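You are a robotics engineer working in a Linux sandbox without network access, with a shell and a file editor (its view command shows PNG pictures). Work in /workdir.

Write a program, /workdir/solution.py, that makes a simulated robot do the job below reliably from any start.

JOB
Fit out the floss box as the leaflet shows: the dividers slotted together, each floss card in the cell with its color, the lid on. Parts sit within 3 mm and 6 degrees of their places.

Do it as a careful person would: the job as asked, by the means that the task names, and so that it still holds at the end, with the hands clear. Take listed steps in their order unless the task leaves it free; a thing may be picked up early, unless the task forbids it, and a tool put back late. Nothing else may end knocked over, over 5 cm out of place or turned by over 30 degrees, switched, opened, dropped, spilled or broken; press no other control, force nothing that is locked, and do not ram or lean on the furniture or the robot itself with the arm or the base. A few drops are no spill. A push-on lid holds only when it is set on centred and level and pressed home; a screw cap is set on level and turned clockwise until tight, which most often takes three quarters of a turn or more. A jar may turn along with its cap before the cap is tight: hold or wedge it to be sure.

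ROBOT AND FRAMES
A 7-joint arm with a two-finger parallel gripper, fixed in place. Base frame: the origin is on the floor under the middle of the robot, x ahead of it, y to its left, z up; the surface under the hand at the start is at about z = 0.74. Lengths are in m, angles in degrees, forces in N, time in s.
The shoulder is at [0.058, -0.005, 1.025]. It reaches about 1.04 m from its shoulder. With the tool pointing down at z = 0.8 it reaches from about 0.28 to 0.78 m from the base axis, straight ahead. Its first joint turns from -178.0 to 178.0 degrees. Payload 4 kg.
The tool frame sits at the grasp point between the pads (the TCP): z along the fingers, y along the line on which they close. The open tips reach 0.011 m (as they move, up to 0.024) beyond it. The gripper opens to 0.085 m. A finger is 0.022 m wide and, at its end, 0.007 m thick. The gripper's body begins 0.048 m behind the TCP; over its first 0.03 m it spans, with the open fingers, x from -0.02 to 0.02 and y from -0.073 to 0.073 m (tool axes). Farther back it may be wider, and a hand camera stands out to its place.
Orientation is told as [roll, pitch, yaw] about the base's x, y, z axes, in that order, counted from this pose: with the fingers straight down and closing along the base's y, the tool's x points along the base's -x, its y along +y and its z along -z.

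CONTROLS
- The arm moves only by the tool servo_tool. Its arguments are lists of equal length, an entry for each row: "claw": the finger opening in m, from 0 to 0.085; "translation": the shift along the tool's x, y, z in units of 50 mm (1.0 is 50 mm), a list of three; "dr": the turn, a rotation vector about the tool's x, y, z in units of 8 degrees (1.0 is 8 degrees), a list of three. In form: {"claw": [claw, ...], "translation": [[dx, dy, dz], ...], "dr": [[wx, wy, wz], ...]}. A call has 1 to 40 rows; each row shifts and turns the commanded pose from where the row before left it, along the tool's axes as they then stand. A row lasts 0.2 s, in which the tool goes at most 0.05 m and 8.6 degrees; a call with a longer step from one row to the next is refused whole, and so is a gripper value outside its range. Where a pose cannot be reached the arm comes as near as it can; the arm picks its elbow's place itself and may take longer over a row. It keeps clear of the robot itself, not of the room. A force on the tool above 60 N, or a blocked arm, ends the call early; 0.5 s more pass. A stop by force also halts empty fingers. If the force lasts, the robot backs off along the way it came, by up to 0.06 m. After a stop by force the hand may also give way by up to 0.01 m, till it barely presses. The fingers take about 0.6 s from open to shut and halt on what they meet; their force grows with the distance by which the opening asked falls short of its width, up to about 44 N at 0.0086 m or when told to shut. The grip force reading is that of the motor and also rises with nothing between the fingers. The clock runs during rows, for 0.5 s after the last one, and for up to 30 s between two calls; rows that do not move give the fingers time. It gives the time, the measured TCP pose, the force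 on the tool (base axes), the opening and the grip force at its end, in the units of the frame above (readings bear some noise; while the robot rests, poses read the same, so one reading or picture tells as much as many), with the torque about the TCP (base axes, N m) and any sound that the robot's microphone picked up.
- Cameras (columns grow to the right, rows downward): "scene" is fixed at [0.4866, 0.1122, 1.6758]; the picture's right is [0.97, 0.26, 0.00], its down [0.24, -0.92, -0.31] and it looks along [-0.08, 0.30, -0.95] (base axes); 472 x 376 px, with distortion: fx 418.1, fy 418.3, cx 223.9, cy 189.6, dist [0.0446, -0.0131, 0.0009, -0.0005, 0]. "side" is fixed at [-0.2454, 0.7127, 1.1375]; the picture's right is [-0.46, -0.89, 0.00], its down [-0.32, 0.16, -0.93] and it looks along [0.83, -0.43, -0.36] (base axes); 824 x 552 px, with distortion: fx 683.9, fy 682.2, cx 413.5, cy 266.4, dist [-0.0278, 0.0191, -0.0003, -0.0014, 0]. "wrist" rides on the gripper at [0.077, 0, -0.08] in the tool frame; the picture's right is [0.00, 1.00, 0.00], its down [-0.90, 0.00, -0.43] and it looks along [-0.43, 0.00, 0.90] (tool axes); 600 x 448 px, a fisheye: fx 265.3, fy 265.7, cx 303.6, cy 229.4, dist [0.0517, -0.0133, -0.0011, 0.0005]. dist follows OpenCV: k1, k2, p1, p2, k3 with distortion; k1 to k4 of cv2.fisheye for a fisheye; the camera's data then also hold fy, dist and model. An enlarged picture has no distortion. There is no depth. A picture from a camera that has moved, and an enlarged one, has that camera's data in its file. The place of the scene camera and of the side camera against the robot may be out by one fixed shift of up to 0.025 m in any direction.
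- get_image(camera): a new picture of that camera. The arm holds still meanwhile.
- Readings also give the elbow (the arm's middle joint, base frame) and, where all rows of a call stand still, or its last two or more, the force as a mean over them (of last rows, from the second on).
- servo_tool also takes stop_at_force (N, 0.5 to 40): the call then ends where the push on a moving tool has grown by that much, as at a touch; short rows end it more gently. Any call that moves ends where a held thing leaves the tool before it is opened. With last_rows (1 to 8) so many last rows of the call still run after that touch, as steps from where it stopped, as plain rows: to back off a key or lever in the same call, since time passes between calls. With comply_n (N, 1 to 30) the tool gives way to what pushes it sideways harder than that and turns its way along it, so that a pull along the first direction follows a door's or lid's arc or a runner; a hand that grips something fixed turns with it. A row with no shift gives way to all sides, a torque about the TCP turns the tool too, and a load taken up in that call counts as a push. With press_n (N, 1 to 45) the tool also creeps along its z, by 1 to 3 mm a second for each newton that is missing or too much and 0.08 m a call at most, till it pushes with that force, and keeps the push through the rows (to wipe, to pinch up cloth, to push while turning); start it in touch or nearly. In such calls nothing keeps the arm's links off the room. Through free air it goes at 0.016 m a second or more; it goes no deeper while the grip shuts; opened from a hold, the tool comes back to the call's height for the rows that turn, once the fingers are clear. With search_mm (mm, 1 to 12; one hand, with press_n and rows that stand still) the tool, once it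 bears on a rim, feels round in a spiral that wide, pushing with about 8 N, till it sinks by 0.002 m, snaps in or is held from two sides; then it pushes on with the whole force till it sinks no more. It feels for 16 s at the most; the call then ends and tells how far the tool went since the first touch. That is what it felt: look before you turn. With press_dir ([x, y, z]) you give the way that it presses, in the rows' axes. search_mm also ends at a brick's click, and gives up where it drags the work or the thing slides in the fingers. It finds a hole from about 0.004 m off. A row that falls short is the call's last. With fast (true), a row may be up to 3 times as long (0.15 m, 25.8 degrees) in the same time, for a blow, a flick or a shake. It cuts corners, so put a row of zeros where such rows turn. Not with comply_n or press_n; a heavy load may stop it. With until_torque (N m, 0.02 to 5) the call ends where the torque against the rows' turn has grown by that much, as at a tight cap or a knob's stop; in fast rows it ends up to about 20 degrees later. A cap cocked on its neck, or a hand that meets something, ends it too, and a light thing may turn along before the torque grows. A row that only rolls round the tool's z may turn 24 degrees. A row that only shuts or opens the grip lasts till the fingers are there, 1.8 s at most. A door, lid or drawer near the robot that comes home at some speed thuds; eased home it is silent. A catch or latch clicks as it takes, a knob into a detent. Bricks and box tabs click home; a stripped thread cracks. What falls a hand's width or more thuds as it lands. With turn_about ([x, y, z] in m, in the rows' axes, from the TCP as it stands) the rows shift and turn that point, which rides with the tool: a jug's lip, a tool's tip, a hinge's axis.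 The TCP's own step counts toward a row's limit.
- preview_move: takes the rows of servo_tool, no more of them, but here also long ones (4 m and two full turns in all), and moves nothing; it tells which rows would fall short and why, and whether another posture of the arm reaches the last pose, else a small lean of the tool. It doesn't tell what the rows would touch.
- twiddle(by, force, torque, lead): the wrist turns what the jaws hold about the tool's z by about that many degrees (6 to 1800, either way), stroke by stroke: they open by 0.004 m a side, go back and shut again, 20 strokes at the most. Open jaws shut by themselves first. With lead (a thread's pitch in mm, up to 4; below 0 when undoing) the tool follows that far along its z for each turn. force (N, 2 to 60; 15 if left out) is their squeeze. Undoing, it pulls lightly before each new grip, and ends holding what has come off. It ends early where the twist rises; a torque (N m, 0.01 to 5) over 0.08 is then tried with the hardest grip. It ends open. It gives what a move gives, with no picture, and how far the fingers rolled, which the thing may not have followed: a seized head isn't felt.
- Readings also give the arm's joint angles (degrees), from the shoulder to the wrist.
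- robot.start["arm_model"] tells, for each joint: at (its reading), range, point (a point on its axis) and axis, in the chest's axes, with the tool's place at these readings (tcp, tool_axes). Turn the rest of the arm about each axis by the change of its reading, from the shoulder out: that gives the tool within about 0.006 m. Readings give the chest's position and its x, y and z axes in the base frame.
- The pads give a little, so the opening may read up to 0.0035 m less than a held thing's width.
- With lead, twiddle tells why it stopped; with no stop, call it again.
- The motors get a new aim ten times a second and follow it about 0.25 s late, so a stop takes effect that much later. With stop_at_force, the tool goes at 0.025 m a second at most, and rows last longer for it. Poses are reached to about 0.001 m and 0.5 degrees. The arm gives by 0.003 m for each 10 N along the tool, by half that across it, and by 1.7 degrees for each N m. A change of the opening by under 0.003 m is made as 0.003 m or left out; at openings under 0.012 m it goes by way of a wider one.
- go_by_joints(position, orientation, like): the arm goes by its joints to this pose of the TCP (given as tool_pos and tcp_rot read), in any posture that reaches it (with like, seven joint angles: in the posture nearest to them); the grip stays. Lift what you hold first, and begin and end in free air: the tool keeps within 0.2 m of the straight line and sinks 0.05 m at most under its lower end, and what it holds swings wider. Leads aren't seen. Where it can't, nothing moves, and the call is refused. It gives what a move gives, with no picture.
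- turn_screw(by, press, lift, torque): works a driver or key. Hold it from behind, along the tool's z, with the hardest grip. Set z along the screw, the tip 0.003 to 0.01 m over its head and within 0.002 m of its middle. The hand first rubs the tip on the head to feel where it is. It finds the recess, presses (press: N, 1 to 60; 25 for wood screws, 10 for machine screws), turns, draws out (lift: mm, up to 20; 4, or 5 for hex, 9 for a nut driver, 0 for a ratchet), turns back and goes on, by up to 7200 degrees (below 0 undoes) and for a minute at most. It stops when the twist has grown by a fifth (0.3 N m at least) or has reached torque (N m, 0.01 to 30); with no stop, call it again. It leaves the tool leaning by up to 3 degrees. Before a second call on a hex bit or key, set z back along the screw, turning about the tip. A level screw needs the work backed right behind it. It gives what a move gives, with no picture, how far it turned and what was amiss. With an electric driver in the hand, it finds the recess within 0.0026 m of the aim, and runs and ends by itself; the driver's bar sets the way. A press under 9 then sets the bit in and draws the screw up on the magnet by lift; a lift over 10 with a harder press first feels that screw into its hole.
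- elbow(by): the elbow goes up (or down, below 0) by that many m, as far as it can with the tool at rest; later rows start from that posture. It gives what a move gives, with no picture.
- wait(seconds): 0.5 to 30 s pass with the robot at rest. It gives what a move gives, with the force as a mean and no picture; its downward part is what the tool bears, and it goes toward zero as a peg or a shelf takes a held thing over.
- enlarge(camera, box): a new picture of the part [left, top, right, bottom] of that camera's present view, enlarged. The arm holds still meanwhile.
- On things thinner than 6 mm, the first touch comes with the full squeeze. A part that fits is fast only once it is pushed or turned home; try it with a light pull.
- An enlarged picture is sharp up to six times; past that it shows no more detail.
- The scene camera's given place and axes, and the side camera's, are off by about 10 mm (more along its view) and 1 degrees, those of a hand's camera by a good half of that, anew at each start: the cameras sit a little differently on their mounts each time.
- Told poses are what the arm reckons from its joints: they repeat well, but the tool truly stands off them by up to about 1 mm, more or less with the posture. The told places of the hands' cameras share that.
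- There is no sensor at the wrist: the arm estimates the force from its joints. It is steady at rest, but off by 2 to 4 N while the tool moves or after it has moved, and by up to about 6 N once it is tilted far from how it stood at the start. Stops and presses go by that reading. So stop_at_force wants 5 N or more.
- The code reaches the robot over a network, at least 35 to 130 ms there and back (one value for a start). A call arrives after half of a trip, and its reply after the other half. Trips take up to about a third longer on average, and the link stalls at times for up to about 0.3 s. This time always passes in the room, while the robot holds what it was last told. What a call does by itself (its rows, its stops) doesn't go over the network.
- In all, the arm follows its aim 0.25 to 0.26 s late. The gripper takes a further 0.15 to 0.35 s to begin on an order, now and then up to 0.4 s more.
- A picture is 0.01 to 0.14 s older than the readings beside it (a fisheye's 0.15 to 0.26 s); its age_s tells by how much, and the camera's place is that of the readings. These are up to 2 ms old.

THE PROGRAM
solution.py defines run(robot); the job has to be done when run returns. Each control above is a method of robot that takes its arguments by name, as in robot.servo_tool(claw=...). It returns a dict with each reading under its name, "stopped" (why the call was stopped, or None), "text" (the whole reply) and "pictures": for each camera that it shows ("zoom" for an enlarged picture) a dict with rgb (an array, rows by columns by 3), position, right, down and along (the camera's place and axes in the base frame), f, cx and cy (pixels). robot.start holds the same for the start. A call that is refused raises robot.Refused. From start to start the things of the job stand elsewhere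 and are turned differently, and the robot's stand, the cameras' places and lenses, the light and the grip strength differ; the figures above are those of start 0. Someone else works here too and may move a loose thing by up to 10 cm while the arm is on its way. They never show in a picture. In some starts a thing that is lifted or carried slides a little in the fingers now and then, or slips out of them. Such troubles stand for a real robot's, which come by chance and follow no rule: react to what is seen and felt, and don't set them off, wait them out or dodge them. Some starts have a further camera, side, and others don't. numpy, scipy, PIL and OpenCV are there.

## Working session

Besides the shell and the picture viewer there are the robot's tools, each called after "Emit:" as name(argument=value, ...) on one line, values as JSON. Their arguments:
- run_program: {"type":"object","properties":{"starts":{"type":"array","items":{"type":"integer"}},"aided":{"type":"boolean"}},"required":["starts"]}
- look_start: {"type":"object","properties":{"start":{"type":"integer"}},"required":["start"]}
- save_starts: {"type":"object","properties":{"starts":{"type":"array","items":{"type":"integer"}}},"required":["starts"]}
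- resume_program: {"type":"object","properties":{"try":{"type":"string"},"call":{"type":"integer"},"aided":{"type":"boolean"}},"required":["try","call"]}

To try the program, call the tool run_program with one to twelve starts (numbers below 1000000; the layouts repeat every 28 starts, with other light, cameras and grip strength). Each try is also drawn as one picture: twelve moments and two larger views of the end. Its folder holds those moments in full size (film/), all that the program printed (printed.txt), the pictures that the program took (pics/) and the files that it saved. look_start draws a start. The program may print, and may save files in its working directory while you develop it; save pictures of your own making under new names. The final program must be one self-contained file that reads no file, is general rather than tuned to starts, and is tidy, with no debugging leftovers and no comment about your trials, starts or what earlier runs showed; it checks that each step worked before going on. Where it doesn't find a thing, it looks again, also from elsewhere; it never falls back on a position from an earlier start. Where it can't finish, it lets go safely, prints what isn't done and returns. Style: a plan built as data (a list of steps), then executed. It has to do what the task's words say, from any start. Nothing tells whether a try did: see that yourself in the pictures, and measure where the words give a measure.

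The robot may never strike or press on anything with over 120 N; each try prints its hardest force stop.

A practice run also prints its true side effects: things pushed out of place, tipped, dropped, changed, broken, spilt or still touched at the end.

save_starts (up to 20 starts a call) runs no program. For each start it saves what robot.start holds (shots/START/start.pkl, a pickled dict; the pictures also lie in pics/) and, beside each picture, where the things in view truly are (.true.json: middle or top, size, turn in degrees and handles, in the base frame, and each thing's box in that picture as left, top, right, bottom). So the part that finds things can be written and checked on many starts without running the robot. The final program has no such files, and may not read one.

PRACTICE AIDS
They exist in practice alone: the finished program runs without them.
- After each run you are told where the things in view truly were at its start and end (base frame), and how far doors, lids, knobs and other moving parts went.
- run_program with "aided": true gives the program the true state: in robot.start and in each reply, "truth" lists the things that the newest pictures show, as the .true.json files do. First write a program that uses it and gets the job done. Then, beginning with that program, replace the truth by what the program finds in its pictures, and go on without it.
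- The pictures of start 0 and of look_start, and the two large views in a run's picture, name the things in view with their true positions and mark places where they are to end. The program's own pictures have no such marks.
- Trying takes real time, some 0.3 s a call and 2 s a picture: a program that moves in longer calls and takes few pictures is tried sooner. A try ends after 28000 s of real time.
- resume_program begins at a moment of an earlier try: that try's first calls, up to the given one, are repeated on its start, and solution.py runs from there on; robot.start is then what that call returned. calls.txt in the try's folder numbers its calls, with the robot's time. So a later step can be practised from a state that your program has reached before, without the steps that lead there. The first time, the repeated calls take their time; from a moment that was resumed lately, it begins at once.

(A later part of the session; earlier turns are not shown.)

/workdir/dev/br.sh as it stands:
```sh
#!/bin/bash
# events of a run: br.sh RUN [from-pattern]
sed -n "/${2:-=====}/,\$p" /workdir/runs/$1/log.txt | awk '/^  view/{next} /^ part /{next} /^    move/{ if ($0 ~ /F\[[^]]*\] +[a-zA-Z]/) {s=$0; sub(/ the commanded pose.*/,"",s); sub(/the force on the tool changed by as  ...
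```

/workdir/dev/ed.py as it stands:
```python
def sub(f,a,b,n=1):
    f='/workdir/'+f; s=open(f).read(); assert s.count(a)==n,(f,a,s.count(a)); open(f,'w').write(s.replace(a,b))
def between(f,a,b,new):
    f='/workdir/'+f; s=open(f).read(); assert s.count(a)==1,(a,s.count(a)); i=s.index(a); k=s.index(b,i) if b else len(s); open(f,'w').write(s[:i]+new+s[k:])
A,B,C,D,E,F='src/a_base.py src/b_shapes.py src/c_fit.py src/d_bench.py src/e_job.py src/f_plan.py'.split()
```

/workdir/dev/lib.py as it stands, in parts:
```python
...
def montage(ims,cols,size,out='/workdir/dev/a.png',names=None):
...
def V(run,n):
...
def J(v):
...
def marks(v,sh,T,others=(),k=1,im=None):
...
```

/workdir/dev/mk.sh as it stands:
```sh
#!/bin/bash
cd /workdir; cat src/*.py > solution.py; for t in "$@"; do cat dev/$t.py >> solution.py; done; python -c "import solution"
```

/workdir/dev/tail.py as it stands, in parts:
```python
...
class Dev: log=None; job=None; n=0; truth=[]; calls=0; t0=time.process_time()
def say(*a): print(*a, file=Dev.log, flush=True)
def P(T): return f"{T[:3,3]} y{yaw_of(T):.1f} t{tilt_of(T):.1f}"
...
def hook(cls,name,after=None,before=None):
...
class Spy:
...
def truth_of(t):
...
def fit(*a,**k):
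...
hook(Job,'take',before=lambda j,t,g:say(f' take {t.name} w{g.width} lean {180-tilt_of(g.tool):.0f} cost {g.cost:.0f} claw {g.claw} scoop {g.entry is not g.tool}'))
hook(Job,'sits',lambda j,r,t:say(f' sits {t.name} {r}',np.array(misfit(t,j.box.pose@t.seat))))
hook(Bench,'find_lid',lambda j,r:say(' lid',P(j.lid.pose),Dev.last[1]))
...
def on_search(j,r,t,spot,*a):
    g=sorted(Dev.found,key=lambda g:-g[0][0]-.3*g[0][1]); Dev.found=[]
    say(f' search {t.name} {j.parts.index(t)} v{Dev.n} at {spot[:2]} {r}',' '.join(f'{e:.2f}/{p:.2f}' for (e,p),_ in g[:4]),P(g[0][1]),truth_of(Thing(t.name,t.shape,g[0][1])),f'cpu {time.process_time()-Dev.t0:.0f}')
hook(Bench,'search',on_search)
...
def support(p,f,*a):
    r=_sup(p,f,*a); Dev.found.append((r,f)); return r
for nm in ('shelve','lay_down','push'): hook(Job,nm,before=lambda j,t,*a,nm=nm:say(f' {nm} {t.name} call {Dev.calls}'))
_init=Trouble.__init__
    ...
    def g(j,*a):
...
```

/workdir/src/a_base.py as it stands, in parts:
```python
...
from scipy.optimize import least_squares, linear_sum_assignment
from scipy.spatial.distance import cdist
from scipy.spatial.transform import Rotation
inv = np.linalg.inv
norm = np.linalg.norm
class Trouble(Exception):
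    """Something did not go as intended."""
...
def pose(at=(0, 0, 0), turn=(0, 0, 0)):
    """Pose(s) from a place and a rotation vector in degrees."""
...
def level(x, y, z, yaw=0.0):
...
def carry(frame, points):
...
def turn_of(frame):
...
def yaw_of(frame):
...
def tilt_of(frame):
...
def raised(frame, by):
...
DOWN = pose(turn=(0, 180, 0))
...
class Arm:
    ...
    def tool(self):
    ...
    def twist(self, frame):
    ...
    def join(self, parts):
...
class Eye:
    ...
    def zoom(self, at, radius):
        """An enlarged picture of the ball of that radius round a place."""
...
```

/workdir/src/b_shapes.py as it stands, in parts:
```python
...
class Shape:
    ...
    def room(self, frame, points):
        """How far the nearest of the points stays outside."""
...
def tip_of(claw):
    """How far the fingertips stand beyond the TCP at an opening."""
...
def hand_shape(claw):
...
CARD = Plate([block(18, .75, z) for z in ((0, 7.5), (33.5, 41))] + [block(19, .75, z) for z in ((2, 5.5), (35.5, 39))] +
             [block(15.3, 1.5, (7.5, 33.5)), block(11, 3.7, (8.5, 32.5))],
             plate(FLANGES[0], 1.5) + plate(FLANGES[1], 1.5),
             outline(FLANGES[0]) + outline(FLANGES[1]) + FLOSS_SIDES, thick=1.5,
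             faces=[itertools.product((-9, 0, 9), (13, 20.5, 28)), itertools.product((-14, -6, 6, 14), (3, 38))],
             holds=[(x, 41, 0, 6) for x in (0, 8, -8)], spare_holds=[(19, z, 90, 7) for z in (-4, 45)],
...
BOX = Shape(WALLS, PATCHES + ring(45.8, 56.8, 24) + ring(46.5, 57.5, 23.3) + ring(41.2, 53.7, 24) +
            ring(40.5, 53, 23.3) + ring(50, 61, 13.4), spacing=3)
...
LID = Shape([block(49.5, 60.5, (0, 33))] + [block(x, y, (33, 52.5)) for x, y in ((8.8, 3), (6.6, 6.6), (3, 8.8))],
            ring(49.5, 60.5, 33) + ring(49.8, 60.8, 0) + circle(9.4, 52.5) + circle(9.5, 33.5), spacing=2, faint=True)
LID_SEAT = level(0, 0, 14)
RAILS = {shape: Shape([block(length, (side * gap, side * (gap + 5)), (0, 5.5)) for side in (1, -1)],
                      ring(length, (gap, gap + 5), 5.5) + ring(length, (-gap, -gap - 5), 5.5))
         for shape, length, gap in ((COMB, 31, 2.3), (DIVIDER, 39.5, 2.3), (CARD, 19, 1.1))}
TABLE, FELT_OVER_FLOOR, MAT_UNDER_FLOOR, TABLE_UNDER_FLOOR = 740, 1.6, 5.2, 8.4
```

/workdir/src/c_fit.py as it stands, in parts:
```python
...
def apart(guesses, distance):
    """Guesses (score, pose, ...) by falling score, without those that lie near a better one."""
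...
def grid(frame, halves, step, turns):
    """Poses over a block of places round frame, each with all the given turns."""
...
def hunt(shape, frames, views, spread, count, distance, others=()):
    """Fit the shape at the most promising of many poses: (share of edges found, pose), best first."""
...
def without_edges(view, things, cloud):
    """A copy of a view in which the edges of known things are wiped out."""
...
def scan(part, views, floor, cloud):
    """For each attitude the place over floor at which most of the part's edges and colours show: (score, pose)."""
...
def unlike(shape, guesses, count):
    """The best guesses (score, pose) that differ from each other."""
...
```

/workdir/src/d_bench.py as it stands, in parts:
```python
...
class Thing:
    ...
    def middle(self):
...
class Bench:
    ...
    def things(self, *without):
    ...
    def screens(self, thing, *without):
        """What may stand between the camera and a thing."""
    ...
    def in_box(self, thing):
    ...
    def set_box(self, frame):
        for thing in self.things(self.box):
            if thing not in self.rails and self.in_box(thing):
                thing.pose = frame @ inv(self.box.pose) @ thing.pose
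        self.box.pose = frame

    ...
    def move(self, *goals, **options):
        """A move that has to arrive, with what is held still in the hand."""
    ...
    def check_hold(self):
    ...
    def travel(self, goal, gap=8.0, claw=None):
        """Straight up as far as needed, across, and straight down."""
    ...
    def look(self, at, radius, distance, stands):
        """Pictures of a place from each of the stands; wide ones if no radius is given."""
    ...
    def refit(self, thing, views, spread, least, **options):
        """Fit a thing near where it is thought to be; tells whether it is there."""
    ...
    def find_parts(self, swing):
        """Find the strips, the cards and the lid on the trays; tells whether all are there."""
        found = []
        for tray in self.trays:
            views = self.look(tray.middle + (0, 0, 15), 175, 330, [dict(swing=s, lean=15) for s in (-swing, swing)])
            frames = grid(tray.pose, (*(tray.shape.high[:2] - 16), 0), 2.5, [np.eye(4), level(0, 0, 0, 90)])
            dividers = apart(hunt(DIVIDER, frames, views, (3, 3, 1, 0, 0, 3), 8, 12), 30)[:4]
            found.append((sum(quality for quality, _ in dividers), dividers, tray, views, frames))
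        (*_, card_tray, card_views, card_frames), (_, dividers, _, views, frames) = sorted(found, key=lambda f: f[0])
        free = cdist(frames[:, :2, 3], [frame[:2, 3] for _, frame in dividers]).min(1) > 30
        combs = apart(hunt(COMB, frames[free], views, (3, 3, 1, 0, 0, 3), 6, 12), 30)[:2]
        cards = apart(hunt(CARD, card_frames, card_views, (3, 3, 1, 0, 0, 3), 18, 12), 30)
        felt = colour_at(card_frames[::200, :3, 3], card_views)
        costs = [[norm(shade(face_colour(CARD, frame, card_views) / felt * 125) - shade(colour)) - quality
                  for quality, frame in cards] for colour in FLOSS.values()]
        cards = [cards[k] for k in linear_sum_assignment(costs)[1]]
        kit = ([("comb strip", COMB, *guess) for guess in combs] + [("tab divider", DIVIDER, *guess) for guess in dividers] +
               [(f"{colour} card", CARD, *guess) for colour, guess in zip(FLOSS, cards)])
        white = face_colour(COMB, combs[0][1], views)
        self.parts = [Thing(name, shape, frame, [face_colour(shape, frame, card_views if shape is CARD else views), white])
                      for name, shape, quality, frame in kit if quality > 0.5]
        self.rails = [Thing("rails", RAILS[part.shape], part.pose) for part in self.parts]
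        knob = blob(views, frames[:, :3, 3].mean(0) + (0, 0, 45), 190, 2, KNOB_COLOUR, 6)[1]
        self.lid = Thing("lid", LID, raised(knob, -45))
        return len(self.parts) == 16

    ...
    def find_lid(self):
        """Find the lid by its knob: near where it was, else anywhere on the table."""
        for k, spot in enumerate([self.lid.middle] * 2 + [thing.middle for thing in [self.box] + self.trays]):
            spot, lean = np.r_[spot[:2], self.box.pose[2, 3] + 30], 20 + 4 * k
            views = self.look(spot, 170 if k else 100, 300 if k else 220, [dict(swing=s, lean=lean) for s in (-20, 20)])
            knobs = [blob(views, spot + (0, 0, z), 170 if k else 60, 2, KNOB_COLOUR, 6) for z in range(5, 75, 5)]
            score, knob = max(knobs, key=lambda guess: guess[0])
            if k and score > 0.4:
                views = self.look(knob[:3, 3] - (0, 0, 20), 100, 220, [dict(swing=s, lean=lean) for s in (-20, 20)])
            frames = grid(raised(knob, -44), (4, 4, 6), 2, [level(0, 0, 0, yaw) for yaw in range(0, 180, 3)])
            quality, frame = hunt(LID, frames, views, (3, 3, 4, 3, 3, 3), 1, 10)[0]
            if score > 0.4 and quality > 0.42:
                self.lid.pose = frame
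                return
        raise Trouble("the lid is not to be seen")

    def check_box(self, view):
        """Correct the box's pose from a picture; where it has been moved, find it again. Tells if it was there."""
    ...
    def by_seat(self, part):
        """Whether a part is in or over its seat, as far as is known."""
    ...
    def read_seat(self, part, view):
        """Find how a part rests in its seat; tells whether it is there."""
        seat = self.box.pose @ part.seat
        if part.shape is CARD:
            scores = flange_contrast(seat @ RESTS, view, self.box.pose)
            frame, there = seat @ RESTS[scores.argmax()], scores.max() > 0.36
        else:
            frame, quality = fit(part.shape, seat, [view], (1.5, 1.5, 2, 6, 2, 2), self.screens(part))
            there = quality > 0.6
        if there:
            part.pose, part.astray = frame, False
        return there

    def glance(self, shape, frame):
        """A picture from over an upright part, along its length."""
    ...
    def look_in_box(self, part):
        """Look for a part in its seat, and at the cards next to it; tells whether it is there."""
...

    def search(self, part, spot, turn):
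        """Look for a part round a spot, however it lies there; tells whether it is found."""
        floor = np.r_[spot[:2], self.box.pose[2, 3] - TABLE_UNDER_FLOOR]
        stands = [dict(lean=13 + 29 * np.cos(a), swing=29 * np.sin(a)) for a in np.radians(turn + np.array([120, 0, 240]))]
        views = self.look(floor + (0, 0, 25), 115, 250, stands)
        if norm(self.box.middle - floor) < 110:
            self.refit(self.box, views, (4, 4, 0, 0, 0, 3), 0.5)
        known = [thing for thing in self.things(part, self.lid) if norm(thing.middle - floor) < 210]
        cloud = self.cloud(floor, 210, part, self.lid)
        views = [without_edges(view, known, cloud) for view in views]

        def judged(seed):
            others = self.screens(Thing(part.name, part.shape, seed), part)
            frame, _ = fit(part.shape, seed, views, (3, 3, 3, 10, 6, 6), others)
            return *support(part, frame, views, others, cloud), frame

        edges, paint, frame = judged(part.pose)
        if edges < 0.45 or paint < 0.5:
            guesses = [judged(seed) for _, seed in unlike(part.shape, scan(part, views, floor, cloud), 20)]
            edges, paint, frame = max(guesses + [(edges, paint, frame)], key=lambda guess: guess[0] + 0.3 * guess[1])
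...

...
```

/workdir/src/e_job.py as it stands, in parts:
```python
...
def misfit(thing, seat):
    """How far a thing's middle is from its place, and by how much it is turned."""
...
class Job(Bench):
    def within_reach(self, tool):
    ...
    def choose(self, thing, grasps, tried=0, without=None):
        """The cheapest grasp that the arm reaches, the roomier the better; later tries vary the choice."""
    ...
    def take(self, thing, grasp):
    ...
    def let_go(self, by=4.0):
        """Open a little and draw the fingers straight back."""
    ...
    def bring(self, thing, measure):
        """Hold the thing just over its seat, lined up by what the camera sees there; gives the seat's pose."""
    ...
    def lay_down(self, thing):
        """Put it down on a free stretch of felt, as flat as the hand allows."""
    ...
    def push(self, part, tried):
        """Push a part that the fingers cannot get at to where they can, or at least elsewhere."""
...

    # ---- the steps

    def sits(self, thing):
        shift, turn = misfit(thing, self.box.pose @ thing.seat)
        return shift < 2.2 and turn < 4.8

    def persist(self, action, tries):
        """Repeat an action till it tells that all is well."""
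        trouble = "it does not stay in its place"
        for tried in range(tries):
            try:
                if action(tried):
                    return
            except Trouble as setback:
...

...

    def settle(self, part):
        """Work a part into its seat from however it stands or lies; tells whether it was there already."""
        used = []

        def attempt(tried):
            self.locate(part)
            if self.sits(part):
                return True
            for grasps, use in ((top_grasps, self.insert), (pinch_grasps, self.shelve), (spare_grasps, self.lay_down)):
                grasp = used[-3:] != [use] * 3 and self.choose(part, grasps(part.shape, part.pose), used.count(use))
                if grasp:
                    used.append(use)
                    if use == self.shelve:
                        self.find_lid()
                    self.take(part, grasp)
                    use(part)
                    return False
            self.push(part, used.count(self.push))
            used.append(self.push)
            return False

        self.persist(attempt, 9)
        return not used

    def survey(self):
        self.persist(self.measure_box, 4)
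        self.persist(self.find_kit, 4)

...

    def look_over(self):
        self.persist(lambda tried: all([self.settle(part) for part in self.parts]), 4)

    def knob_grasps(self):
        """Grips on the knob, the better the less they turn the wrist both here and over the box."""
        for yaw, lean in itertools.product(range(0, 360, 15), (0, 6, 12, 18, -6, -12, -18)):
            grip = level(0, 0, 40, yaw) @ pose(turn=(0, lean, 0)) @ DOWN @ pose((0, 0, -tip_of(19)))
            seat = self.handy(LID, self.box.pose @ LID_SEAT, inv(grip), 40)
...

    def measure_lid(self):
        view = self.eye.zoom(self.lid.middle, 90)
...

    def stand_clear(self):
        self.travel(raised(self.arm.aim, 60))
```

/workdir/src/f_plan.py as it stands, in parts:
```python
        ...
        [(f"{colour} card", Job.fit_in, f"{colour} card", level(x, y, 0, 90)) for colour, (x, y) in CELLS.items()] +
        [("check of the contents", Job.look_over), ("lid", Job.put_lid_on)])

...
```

```bash
cd /workdir; grep -v "^  read" runs/037_start0/log.txt | head -50 | cut -c1-200
```

```text
  TILT c1 servo_tool d2 +0.0/3 d3 -0.7/4 red +1.9/7 ora -2.3/7
    move c1 t451.4 [628.1 242.  901.9] [27.1 -7.8  0.   7.4] e[ 0.8  0.2 -0.6] w85.2 j[-2 43 18] F[-2.1, -1.6, 1.2]  
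  view 1 call 2
    move c3 t454.4 [584.9 331.1 895.7] [ -9.3 -26.   -0.   -9. ] e[ 0.5  0.1 -0.1] w85.2 j[ 27  48 -36] F[-0.5, -1.4, 1.5]  
  view 2 call 4
 lid [668.1 307.8 749.8] y45.0 t1.3 0.716820478439331
 take lid w19 lean 1 cost 2 claw 36 scoop False
    move c5 t457.4 [667.1 306.5 835.3] [  1.5  -0.6   0.  -12.1] e[-0.4  0.5 -0.3] w36.7 j[  6  74 -14] F[-1.2, -1.2, 2.3]  
    move c6 t459.1 [667.4 306.  813.5] [  1.4  -0.7   0.  -11.9] e[-0.2 -0.4 -0.1] w36.7 j[  6  71 -14] F[-1.3, -0.4, 1.4]  
    move c7 t460.5 [667.8 306.1 813.1] [  1.4  -0.3   0.  -12. ] e w20.1 j[  6  72 -14] F[-1.2, -0.4, 1.4]  
    move c8 t465.1 [533.1 447.4 859.2] [ 0.4  0.1  0.  62.4] e[ 0.  -0.5  0.1] w20.1 j[20 75 53] F[0.3, -2.1, 0.1]  
  view 3 call 9
  refit box v[3] q0.58 True [532.9 448.3 748.2] y-44.2 t0.0 d[-0.4  0.2  0. ][-0.  0. -0.] ERR[-1.1  0.3 -0.3] ty-44.0 tt0
  view 4 call 10
  refit lid v[4] q0.88 True [532.1 450.2 795.8] y136.1 t2.6 d[ 2.3 -1.1  0.4][-1.5 -1.7  0.1] 
    move c11 t466.7 [533.3 448.4 859.1] [-2.  -0.  -0.  62.2] e[-0.3 -0.   0.4] w20.1 j[21 78 52] F[1.0, -1.9, 0.3]  
    move c12 t468.9 [534.8 448.  836.4] [-1.7  0.   0.  62.4] e[ 1.2 -0.4  2.9] w20.1 j[21 75 52] F[-1.0, -2.1, 3.9] it fell short 
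    move c13 t470.4 [532.2 448.4 855.6] [-2.7 -0.4 -0.  62.2] e[-1.4 -0.  -3.1] w20.1 j[21 78 52] F[-0.6, -0.8, 0.7] it fell short 
    move c14 t471.6 [533.  448.5 859. ] [-2.2 -0.2 -0.  61.7] e[-0.6  0.1  0.3] w20.1 j[21 78 52] F[0.1, -0.9, -0.2]  
  view 5 call 15
  refit box v[5] q0.70 True [533.1 447.9 748.2] y-44.3 t0.0 d[ 0.4 -0.2  0. ][-0.  -0.  -0.1] ERR[-0.9 -0.1 -0.3] ty-44.0 tt0
  view 6 call 16
  refit lid v[6] q0.89 True [533.1 447.7 796. ] y135.2 t1.9 d[-1.   0.   0.5][ 0.6  1.8 -0.3] 
    move c17 t473.1 [534.  446.8 858.5] [-0.2  0.9  0.  62. ] e[-0.  -0.1  0.4] w20.1 j[22 77 52] F[0.0, 0.5, -1.1]  
    move c18 t475.3 [534.4 446.7 833.7] [-0.2  0.9  0.  62. ] e[ 0.4 -0.2  0.8] w20.1 j[22 74 52] F[-0.9, -0.7, 3.3]  
    move c19 t476.8 [534.8 447.1 829.3] [-0.6  0.8  0.  62. ] e[ 0.8  0.2 -0.6] w20.1 j[22 74 52] F[-0.1, -0.4, 1.6]  
    move c20 t479.6 [534.8 447.5 825.6] [-0.8  0.6  0.  62. ] e[0.8 0.6 4.5] w20.1 j[22 73 52] F[-2.1, -0.2, 6.9] it fell short 
    move c21 t481.0 [534.8 447.4 825.6] [-0.7  0.6  0.  62. ] e w33.7 j[22 73 52] F[-1.0, -0.8, 2.7]  
    move c22 t482.4 [534.7 446.7 838. ] [-0.7  0.6  0.  62. ] e[-0.3 -1.  -3.6] w33.7 j[22 75 52] F[0.2, -0.3, 0.0] it fell short 
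    move c23 t483.3 [534.7 446.5 853.6] [-0.7  0.6  0.  62.1] e[ 0.  -0.2  0. ] w33.7 j[22 77 52] F[0.4, -0.4, 0.2]  
    move c24 t486.9 [513.8 373.7 902. ] [28.2  0.5  0.   7.6] e[ 0.2 -0.4 -0.5] w85.2 j[-7 41 22] F[-2.1, 0.3, 0.5]  
  view 7 call 25
    move c26 t489.9 [446.6 446.7 896.4] [ -1.3 -28.   -0.   -9.3] e[-0.5 -0.6  0.6] w85.2 j[ 25  44 -37] F[-0.2, -2.8, 2.8]  
  view 8 call 27
 lid [534.9 447.7 762. ] y135.6 t1.2 0.6663883924484253
 sits lid True [1.4 1.2]
    move c28 t493.0 [521.3 499.4 854.7] [ 0.3  0.1  0.  -1.5] e[-0.5  0.1 -0.4] w85.2 j[ 5 79 -3] F[-1.2, -2.6, 2.1]  
  view 9 call 29
  refit box v[9] q0.70 True [533.7 448.1 748.2] y-44.6 t0.0 d[0.3 0.6 0. ][-0.  -0.  -0.2] ERR[-0.3  0.1 -0.3] ty-45.0 tt0
    move c30 t494.4 [534.7 487.9 855.3] [ 0.3  0.1  0.  -0.5] e[-0.1  0.2  0.2] w85.2 j[ 5 79 -2] F[-1.3, 0.4, 0.8]  
  view 10 call 31
  refit box v[10] q0.59 True [533.4 448.2 748.2] y-44.6 t0.0 d[-0.3 -0.1  0. ][-0. -0. -0.] ERR[-0.6  0.2 -0.3] ty-45.0 tt0
    move c32 t496.0 [546.7 476.  855.2] [0.3 0.1 0.  1. ] e[0.  0.1 0.1] w85.2 j[ 5 79 -1] F[-0.9, -2.1, 0.4]  
  view 11 call 33
  refit box v[11] q0.59 True [533.4 448.  748.2] y-44.6 t0.0 d[ 0.1 -0.1  0. ][-0. -0.  0.] ERR[-0.6  0.  -0.3] ty-45.0 tt0
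    move c34 t497.5 [558.4 463.7 854.4] [0.3 0.1 0.  2.4] e[-0.4 -0.1 -0.7] w85.2 j[ 5 79  1] F[0.2, -0.6, 1.4]  
  view 12 call 35
  refit box v[12] q0.65 True [533.5 448.1 748.2] y-44.6 t0.0 d[0.  0.1 0. ][-0. -0. -0.] ERR[-0.5  0.1 -0.3] ty-45.0 tt0
    move c36 t499.0 [571.4 451.7 855.4] [0.3 0.1 0.  3.8] e[ 0.5 -0.2  0.3] w85.2 j[ 5 80  2] F[-0.6, -1.6, 0.5]  
  view 13 call 37
```

View /workdir/runs/037_start0/film.png

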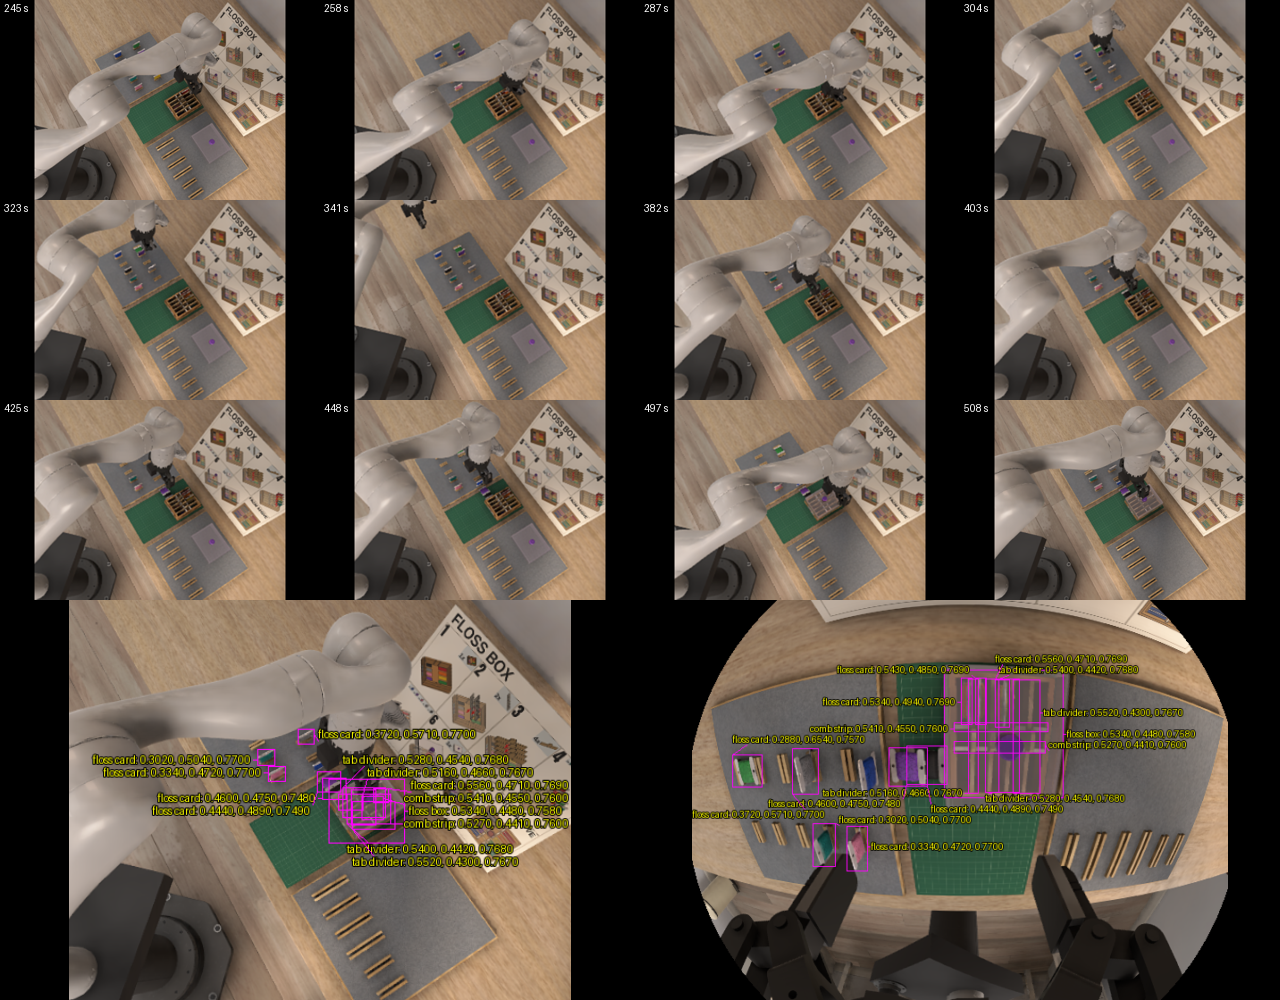

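```bash
cd /workdir; grep "^  read" runs/037_start0/log.txt | head -12 | cut -c1-150; cat > dev/u5.py <<'E'
exec(open('/workdir/dev/lib.py').read())
ims=[]
for n,m in ((4,5),(6,7),(8,9)):
    v=V('037_start0',n); j=J(v); j2=J(V('037_start0',m))
    T=v.tool@j2.hold if j2.held else j2.lid.pose
    if n==6: T=v.tool@j.hold
    ims.append(marks(v,LID,T))
ims+= [V('037_start0',n).rgb for n in (3,10,11)]
montage(ims,3,500)
E
python dev/u5.py
```

```text
  read orange card v9 True q0.44 [ 0.  -0.3  0.1] [-7.4  0.  -0. ] ERR[-0.2 -0.2 -0.4] ty-45.0 tt7
  read red card v9 True q0.39 [ 0.  -0.4  0.1] [ 5.7 -0.  -0. ] ERR[ 0.  -0.6 -0.3] ty-45.0 tt7
  read red card v10 True q0.43 [ 0.  -0.4  0.1] [5.7 0.  0. ] ERR[-0.2 -0.5 -0.3] ty-45.0 tt7
  read yellow card v10 True q0.51 [-0.  1.  0.] [0. 0. 1.] ERR[-0.5  1.  -0.3] ty-44.0 tt0
  read orange card v10 True q0.40 [-0.  -0.3  0.1] [-7.4  0.1 -1. ] ERR[-0.5 -0.1 -0.4] ty-45.0 tt7
  read orange card v11 False q0.33 [-0.  -0.3  0.1] [-7.4  0.1 -1. ] ERR[-0.5 -0.2 -0.4] ty-45.0 tt7
  read green card v11 False q0.04 [-0.8  0.4  0. ] [   0.    -0.3 -179.9] ERR[ 11.5 -12.   -0.3] ty-44.0 tt0
  read yellow card v11 True q0.57 [0. 1. 0.] [0. 0. 0.] ERR[-0.5  0.9 -0.3] ty-44.0 tt0
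  read yellow card v12 True q0.51 [0. 1. 0.] [ 0.  0. -0.] ERR[-0.4  0.9 -0.3] ty-44.0 tt0
  read teal card v12 False q0.04 [ 0.5 -0.1  0. ] [  -0.    -0.7 -179.8] ERR none near
  read green card v12 False q0.04 [-0.8  0.4  0. ] [   0.    -0.3 -179.9] ERR[ 11.5 -12.   -0.3] ty-44.0 tt0
  read green card v13 False q0.05 [-0.8  0.4  0. ] [   0.    -0.3 -179.9] ERR[ 11.6 -12.1  -0.3] ty-44.0 tt0
```

View /workdir/dev/a.png

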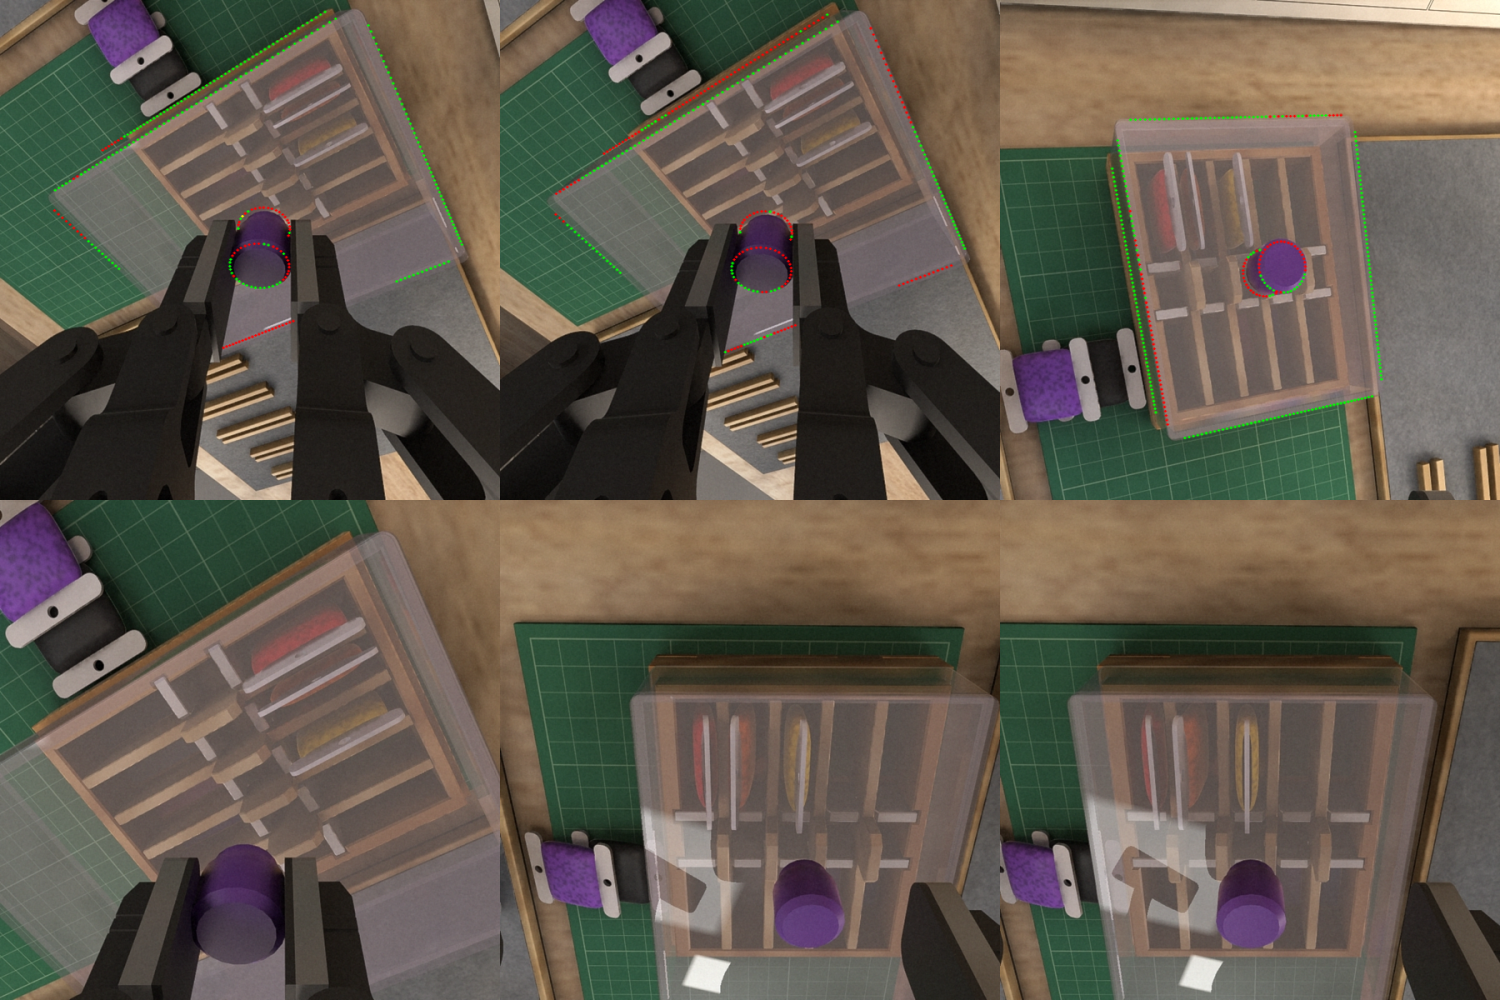

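```bash
cd /workdir; grep -v "^  view" runs/035_start7/log.txt | awk '/TILT/{s=$0; gsub(/ gre [-+][0-9.]+\/[0-9]+/,"",s); n=split(s,a," "); if(n>3){print substr(p1,1,150); print s; getline; print substr($0,1,150); print ""}} {p1=$0}' | head -60; grep -n "=====" runs/035_start7/log.txt | tail -8
```

```text
    move c154 t255.0 [445.6 413.4 810.2] [ 0.1 -0.3  0.  -1.8] e[0.3 0.5 0.4] w1.6 j[11 54 -9] F[2.1, 0.1, -0.2]  
  TILT c155 servo_tool ora -1.2/5
    move c155 t256.3 [445.6 412.7 810.1] [-0.3 -0.4 -0.  -1.8] e w8.2 j[ 11  54 -10] F[1.1, 0.0, -0.3]  

    move c155 t256.3 [445.6 412.7 810.1] [-0.3 -0.4 -0.  -1.8] e w8.2 j[ 11  54 -10] F[1.1, 0.0, -0.3]  
  TILT c156 servo_tool ora +1.7/0
    move c156 t257.9 [445.6 412.6 810.1] [-0.3 -0.4 -0.  -1.7] e w2.3 j[ 11  54 -10] F[1.0, 0.0, -0.4]  

    move c270 t507.5 [436.1 331.4 809.2] [-0.1 -0.1 -0.   3.5] e[0.4 0.2 0.2] w1.6 j[ 51  61 -36] F[0.0, -1.5, -0.1]  
  TILT c271 servo_tool tea +2.3/6
    move c271 t508.8 [436.2 331.4 809.3] [-0.1 -0.1 -0.   3.5] e w8.2 j[ 51  61 -36] F[-0.1, -1.4, -0.1]  

    move c313 t599.8 [413.9 353.3 806.8] [-13.8 -14.8  -0.    0.7] e[0.6 0.2 2.6] w16.4 j[ 62  72 -55] F[0.7, 0.2, 0.0] stopped in row 6: the force on
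  TILT c314 servo_tool d3 -0.7/2 pur -1.7/17
    move c314 t601.2 [413.8 353.4 806.8] [-13.8 -14.8  -0.    0.7] e w1.6 j[ 62  72 -55] F[0.6, 0.2, 0.2]  

    move c319 t608.3 [424.  343.3 812.6] [-0.6  0.1  0.   1.7] e[-0.7 -0.2  0.4] w1.6 j[ 52  63 -39] F[1.2, -0.4, 0.2]  
  TILT c320 servo_tool pur +0.4/2
    move c320 t609.9 [424.5 343.6 809.3] [-0.6  0.1  0.   1.7] e[-0.2  0.1  0.1] w1.6 j[ 53  64 -40] F[0.9, 0.1, -0.9]  

    move c320 t609.9 [424.5 343.6 809.3] [-0.6  0.1  0.   1.7] e[-0.2  0.1  0.1] w1.6 j[ 53  64 -40] F[0.9, 0.1, -0.9]  
  TILT c321 servo_tool pur -0.3/0
    move c321 t611.2 [424.5 343.6 809.4] [-0.6  0.1  0.   1.7] e w8.2 j[ 53  64 -40] F[0.9, 0.1, -0.8]  

    move c367 t727.4 [412.  354.7 809. ] [ 0.1 -0.3  0.  -0.2] e[ 0.5 -0.6  0.3] w1.6 j[ 56  64 -44] F[0.0, -0.5, -1.2]  
  TILT c368 servo_tool pur +1.9/5
    move c368 t728.7 [412.  354.8 809.1] [ 0.1 -0.3  0.  -0.2] e w8.2 j[ 56  64 -44] F[0.0, -0.5, -1.1]  

228:===== orange card call 143 cpu 26
265:===== yellow card call 166 cpu 37
300:===== green card call 189 cpu 49
335:===== teal card call 212 cpu 60
400:===== blue card call 259 cpu 111
450:===== purple card call 294 cpu 142
542:===== pink card call 356 cpu 193
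578:===== grey card call 379 cpu 204
```

```bash
cd /workdir; cat > /tmp/e2.py <<'E'
exec(open('/workdir/dev/ed.py').read())
sub(A,"from scipy.spatial.distance import cdist","from scipy.spatial import KDTree\nfrom scipy.spatial.distance import cdist")
sub(B,"LID_SEAT = level(0, 0, 14)\n",'''LID_SEAT = level(0, 0, 14)
LID_TURNS = [level(0, 0, 0, yaw) for yaw in range(0, 180, 3)]
LID_TILTS = [level(0, 0, 0, bearing) @ pose(turn=(tilt, 0, 0)) @ turn
             for tilt in (7, 14, 22, 30) for bearing in range(0, 360, 30) for turn in LID_TURNS[::2]]
''')
sub(D,'''            frames = grid(raised(knob, -44), (4, 4, 6), 2, [level(0, 0, 0, yaw) for yaw in range(0, 180, 3)])
            quality, frame = hunt(LID, frames, views, (3, 3, 4, 3, 3, 3), 1, 10)[0]
            if score > 0.4 and quality > 0.42:
                self.lid.pose = frame
                return
''','''            found = hunt(LID, grid(knob, (4, 4, 6), 2, LID_TURNS) @ level(0, 0, -44), views, (3, 3, 4, 3, 3, 3), 1, 10)
            if score > 0.4 and (found[0][0] < 0.45 or self.lid.astray):
                found += hunt(LID, grid(knob, (3, 3, 6), 3, LID_TILTS) @ level(0, 0, -44), views, (3, 3, 4, 5, 5, 4), 4, 4)
            quality, frame = apart(found, 0)[0]
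            if score > 0.4 and quality > 0.42:
                self.lid.pose = level(*frame[:3, 3], yaw_of(frame)) if tilt_of(frame) < 2 else frame
                self.lid.astray = False
                return
''')
sub(D,"scores.max() > 0.36","scores.max() > (0.22 if self.in_box(self.lid) else 0.36)")
between(D,"    def search(self, part, spot, turn):",None,'''    def ground_under(self, points):
        heights = np.full(len(points), self.box.pose[2, 3] - TABLE_UNDER_FLOOR)
        for ground in [self.mat] * bool(self.mat) + self.trays:
            heights[(abs(carry(inv(ground.pose), points)[:, :2]) < ground.shape.high[:2]).all(1)] = ground.pose[2, 3]
        return heights

    def can_rest(self, thing, cloud):
        """Whether a thing could lie like that: not sunk into the ground or the box, and borne round its middle."""
        skin = carry(thing.pose, thing.shape.skin)
        gaps = skin[:, 2] - self.ground_under(skin)
        borne = np.float32(skin[np.minimum(gaps, KDTree(cloud).query(skin, distance_upper_bound=4)[0]) < 3, :2])
        return (np.percentile(gaps, 2) > -2.5 and BOX.room(self.box.pose, skin) > -2.4 and len(borne) > 2 and
                cv2.pointPolygonTest(cv2.convexHull(borne), thing.middle[:2], True) > -4)

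    def search(self, part, spot, turn):
        """Look for a part round a spot, however it lies there: (how sure it is, pose). Over 1 is sure."""
        floor = np.r_[spot[:2], self.box.pose[2, 3] - TABLE_UNDER_FLOOR]
        stands = [dict(lean=13 + 29 * np.cos(a), swing=29 * np.sin(a)) for a in np.radians(turn + np.array([120, 0, 240]))]
        views = self.look(floor + (0, 0, 25), 115, 250, stands)
        if norm(self.box.middle - floor) < 110:
            self.refit(self.box, views, (4, 4, 0, 0, 0, 3), 0.5)
        known = [thing for thing in self.things(part, self.lid) if norm(thing.middle - floor) < 210]
        cloud, bearers = self.cloud(floor, 210, part, self.lid), self.cloud(floor, 210, part)
        views = [without_edges(view, known, cloud) for view in views]

        def judged(seed):
            guess = Thing(part.name, part.shape, seed)
            others = self.screens(guess, part)
            guess.pose, _ = fit(part.shape, seed, views, (3, 3, 3, 10, 6, 6), others)
            edges, paint = support(part, guess.pose, views, others, cloud)
            sure = (edges + 0.3 * paint) / (0.47 if self.in_box(guess) else 0.6)
            return sure * (paint > 0.3 and self.can_rest(guess, bearers)), guess.pose

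        guesses = [judged(part.pose)]
        if guesses[0][0] < 1.1:
            guesses += [judged(seed) for _, seed in unlike(part.shape, scan(part, views, floor, cloud), 20)]
        return apart(guesses, 0)[0]

    def locate(self, part):
        """Bring a part's pose up to date."""
        if self.by_seat(part):
            if self.look_in_box(part):
                return
        elif not part.astray and abs(part.pose[2, 2]) > 0.93:
            if self.refit(part, [self.glance(part.shape, part.pose)], (3, 3, 0.3, 8, 0.3, 3), 0.55):
                return
        part.astray, guesses = True, []
        round_about = [part.middle + level(0, 0, 0, bearing)[:3, 0] * 110 for bearing in range(0, 360, 60)]
        for k, spot in enumerate([part.middle] * 2 + round_about):
            guesses.append(self.search(part, spot, 50 * (k % 2)))
            if guesses[-1][0] > 1:
                break
        sure, frame = apart(guesses, 0)[0]
        if sure < 0.75:
            raise Trouble(f"the {part.name} is not to be seen")
        part.pose, part.astray = frame, False
''')
sub(E,"    # ---- the steps\n",'''    def pry(self, card):
        """Stand up a card that leans too near its neighbour for a finger, with an edge of the shut fingers as a wedge."""
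        seat = self.box.pose @ card.seat
        foot, top = carry(inv(seat) @ card.pose, np.array([(0, 0, 0), (0, 0, CARD.height)]))[:, 1]
        side = np.sign(top)
        wedges = [seat @ pose((0, top + 2.6 * side, CARD.height - 2.2), (35 * side, 0, 0)) @ twin @ DOWN @
                  pose((0, -7 * side * twin[0, 0], -tip_of(0))) for twin in CARD.twins[:2]]
        wedge = min(wedges, key=lambda tool: self.arm.twist(tool) + 360 * (not self.within_reach(tool)))
        upright = pose((foot - top - 0.5 * side) * seat[:3, 1]) @ wedge
        self.travel(raised(wedge, 8), gap=5, claw=0)
        self.move(wedge, step=2)
        self.move(upright, step=0.7)
        self.move(raised(upright, 6), step=2, rest=0)

    # ---- the steps
''')
between(E,"    def sits(self, thing):","    def persist",'''    def sits(self, thing):
        """Whether a thing is in its seat, with a margin for what the camera can tell. Only a card can lean far there."""
        shift, turn = misfit(thing, self.box.pose @ thing.seat)
        return shift < 2.3 and turn < (4.8 if thing.shape is CARD else 7)

    def leans(self, part):
        """Whether a part is a card that is down in its cell, but not straight."""
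        shift, turn = misfit(part, self.box.pose @ part.seat)
        return part.shape is CARD and shift < 4.5 and turn < 26 and not self.sits(part)

''')
between(E,"    def settle(self, part):","    def survey",'''    def settle(self, part):
        """Work a part into its seat from however it stands or lies; tells whether it was there already."""
        used = []

        def attempt(tried):
            self.locate(part)
            if self.sits(part) or self.leans(part) and used.count(self.insert) + used.count(self.pry) > 4:
                return True
            ways = ((top_grasps, self.insert), (pinch_grasps, self.shelve), (spare_grasps, self.lay_down))
            for grasps, use in ways[:1] if self.leans(part) else ways:
                grasp = used[-3:] != [use] * 3 and self.choose(part, grasps(part.shape, part.pose), used.count(use))
                if grasp:
                    used.append(use)
                    if use == self.shelve:
                        self.find_lid()
                    self.take(part, grasp)
                    use(part)
                    return False
            used.append(self.pry if self.leans(part) else self.push)
            self.pry(part) if self.leans(part) else self.push(part, used.count(self.push) - 1)
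            return False

        self.persist(attempt, 14)
        return not used

''')
between(E,"    def look_over(self):","    def knob_grasps",'''    def look_over(self):
        """Go through the parts in the box till none of them needs setting straight."""
        for _ in range(5):
            if all([self.settle(part) for part in self.parts if part.seat is not None]):
                return

''')
between(E,"    def measure_lid(self):","    def stand_clear",'''    def take_lid(self, tried):
        grasp = self.choose(self.lid, self.knob_grasps(), tried)
        if not grasp:
            raise Trouble("the lid's knob is out of reach")
        self.take(self.lid, grasp)

    def measure_lid(self):
        view = self.eye.zoom(self.lid.middle, 90)
        fits = [fit(LID, self.lid.pose, [view], spread, rounds=5)
                for spread in ((1.5, 1.5, 1, 0.4, 0.4, 2), (4, 4, 6, 10, 10, 20))]
        frame, quality = fits[fits[1][1] > fits[0][1] + 0.1]
        if quality < 0.45:
            raise Trouble("the lid sits askew in the fingers")
        self.lid.pose, self.hold = frame, inv(self.arm.tool) @ frame

    def press_lid(self):
        """Lower the lid over the rim and press it home."""
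        for _ in range(5):
            home = self.bring(self.lid, self.measure_lid) @ inv(self.hold)
            self.move(raised(home, 13), step=6)
            self.move(raised(home, 12), step=1)
            if not self.arm.move(raised(home, 3), step=1, stop_at_force=7, rest=1):
                self.arm.move(raised(home, -12), step=1, stop_at_force=14, rest=1)
            self.check_hold()
            if self.arm.tool[2, 3] < home[2, 3] + 2.5:
                return self.let_go(14)
        raise Trouble("the lid does not go on")

    def tipped_cards(self):
        return [part for part in self.parts if part.shape is CARD and self.look_in_box(part) and not self.sits(part)]

    def close_box(self):
        """Put the lid on. It comes off again if it sits askew, or if a card is seen to have tipped under it."""
        self.lid.seat, tries = LID_SEAT, 12

        def attempt(tried):
            self.find_lid()
            if not self.in_box(self.lid):
                if tried:
                    self.look_over()
                self.take_lid(tried // 3)
                self.press_lid()
                return False
            self.check_box(self.glance(LID, self.lid.pose))
            if self.sits(self.lid) and (not self.tipped_cards() or tried > tries - 4):
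                return True
            self.take_lid(tried // 3)
            self.lay_down(self.lid)
            return False

        self.persist(attempt, tries)
        crooked = [part.name for part in self.parts if not self.sits(part)]
        if crooked:
            raise Trouble(f"not straight in the closed box: {', '.join(crooked)}")

''')
sub(D,'''            if thing not in self.rails and self.in_box(thing):''','''            if thing not in self.rails and self.in_box(thing):''')
sub(F,'''        [(f"{colour} card"''','''        [("check of the dividers", Job.look_over)] +
        [(f"{colour} card"''')
sub(F,"Job.put_lid_on","Job.close_box")
sub('dev/tail.py','''    g=sorted(Dev.found,key=lambda g:-g[0][0]-.3*g[0][1]); Dev.found=[]
    say(f' search {t.name} {j.parts.index(t)} v{Dev.n} at {spot[:2]} {r}',' '.join(f'{e:.2f}/{p:.2f}' for (e,p),_ in g[:4]),P(g[0][1]),truth_of(Thing(t.name,t.shape,g[0][1])),f'cpu {time.process_time()-Dev.t0:.0f}')''','''    g=sorted(Dev.found,key=lambda g:-g[0][0]-.3*g[0][1]); Dev.found=[]
    say(f' search {t.name} {j.parts.index(t)} v{Dev.n} at {spot[:2]} {r[0]:.2f}',' '.join(f'{e:.2f}/{p:.2f}'+'*'*(f is r[1]) for (e,p),f in g[:4]),P(r[1]),truth_of(Thing(t.name,t.shape,r[1])))''')
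sub('dev/tail.py',"('shelve','lay_down','push')","('shelve','lay_down','push','pry')")
sub('dev/tail.py',"hook(Job,'sits',","hook(Job,'measure_lid',lambda j,r:say('  lid hold',j.hold[:3,3],turn_of(j.hold@DOWN),f'q{Dev.last[1]:.2f}'))\nhook(Job,'settle',lambda j,r,t:say(f' settled {t.name} {r}',np.array(misfit(t,j.box.pose@t.seat))))\nif 0: hook(Job,'sits',")
E
python /tmp/e2.py; sed -i 's|/^ sits/&&/True/&&!/lid/{next}|/^ settled/{next}|' dev/br.sh; dev/mk.sh tail; python - <<'E'
exec(open('/workdir/dev/lib.py').read())
# wedge geometry check
seat=np.eye(4)
for side in (1,-1):
  for twin in CARD.twins[:2]:
    top=4.8*side
    w=seat @ pose((0, top + 2.6 * side, CARD.height - 2.2), (35 * side, 0, 0)) @ twin @ DOWN @ pose((0, -7 * side * twin[0, 0], -tip_of(0)))
    p=carry(w,hand_shape(0).skin); k=p[:,2].argmin(); print(side,w[:3,3],p[k], p[p[:,2]<41][:,1].min(),p[p[:,2]<41][:,1].max())
E
```

```text
1 [ -0.   -11.92  54.19] [11.   -4.07 30.77] -20.27654831960043 7.400000000000004
1 [  0.   -11.92  54.19] [ 9.17 -4.07 30.77] -20.27654831960043 7.4
-1 [-0.   11.92 54.19] [11.    4.07 30.77] -7.400000000000004 20.27654831960043
-1 [ 0.   11.92 54.19] [-11.     4.07  30.77] -7.400000000000004 20.27654831960043
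```

```bash
cd /workdir; sed -i 's/pose((0, -7 \* side \* twin\[0, 0\], -tip_of(0)))/pose((0, 7 * side * twin[0, 0], -tip_of(0)))/' src/e_job.py; dev/mk.sh tail; python - <<'E'
exec(open('/workdir/dev/lib.py').read())
seat=np.eye(4)
for side in (1,-1):
  for twin in CARD.twins[:2]:
    top=4.8*side
    w=seat @ pose((0, top + 2.6 * side, CARD.height - 2.2), (35 * side, 0, 0)) @ twin @ DOWN @ pose((0, 7 * side * twin[0, 0], -tip_of(0)))
    p=carry(w,hand_shape(0).skin); k=p[:,2].argmin(); print(side,w[:3,3],p[k], p[p[:,2]<41][:,1].min(),p[p[:,2]<41][:,1].max())
E
```

```text
1 [-0.   -0.46 62.22] [11.   7.4 38.8] -0.0879337126148953 10.267032155011474
1 [ 0.   -0.46 62.22] [-11.    7.4  38.8] -0.08793371261489352 10.267032155011474
-1 [-0.    0.46 62.22] [11.  -7.4 38.8] -10.267032155011474 0.0879337126148953
-1 [ 0.    0.46 62.22] [-11.   -7.4  38.8] -10.267032155011474 0.0879337126148953
```

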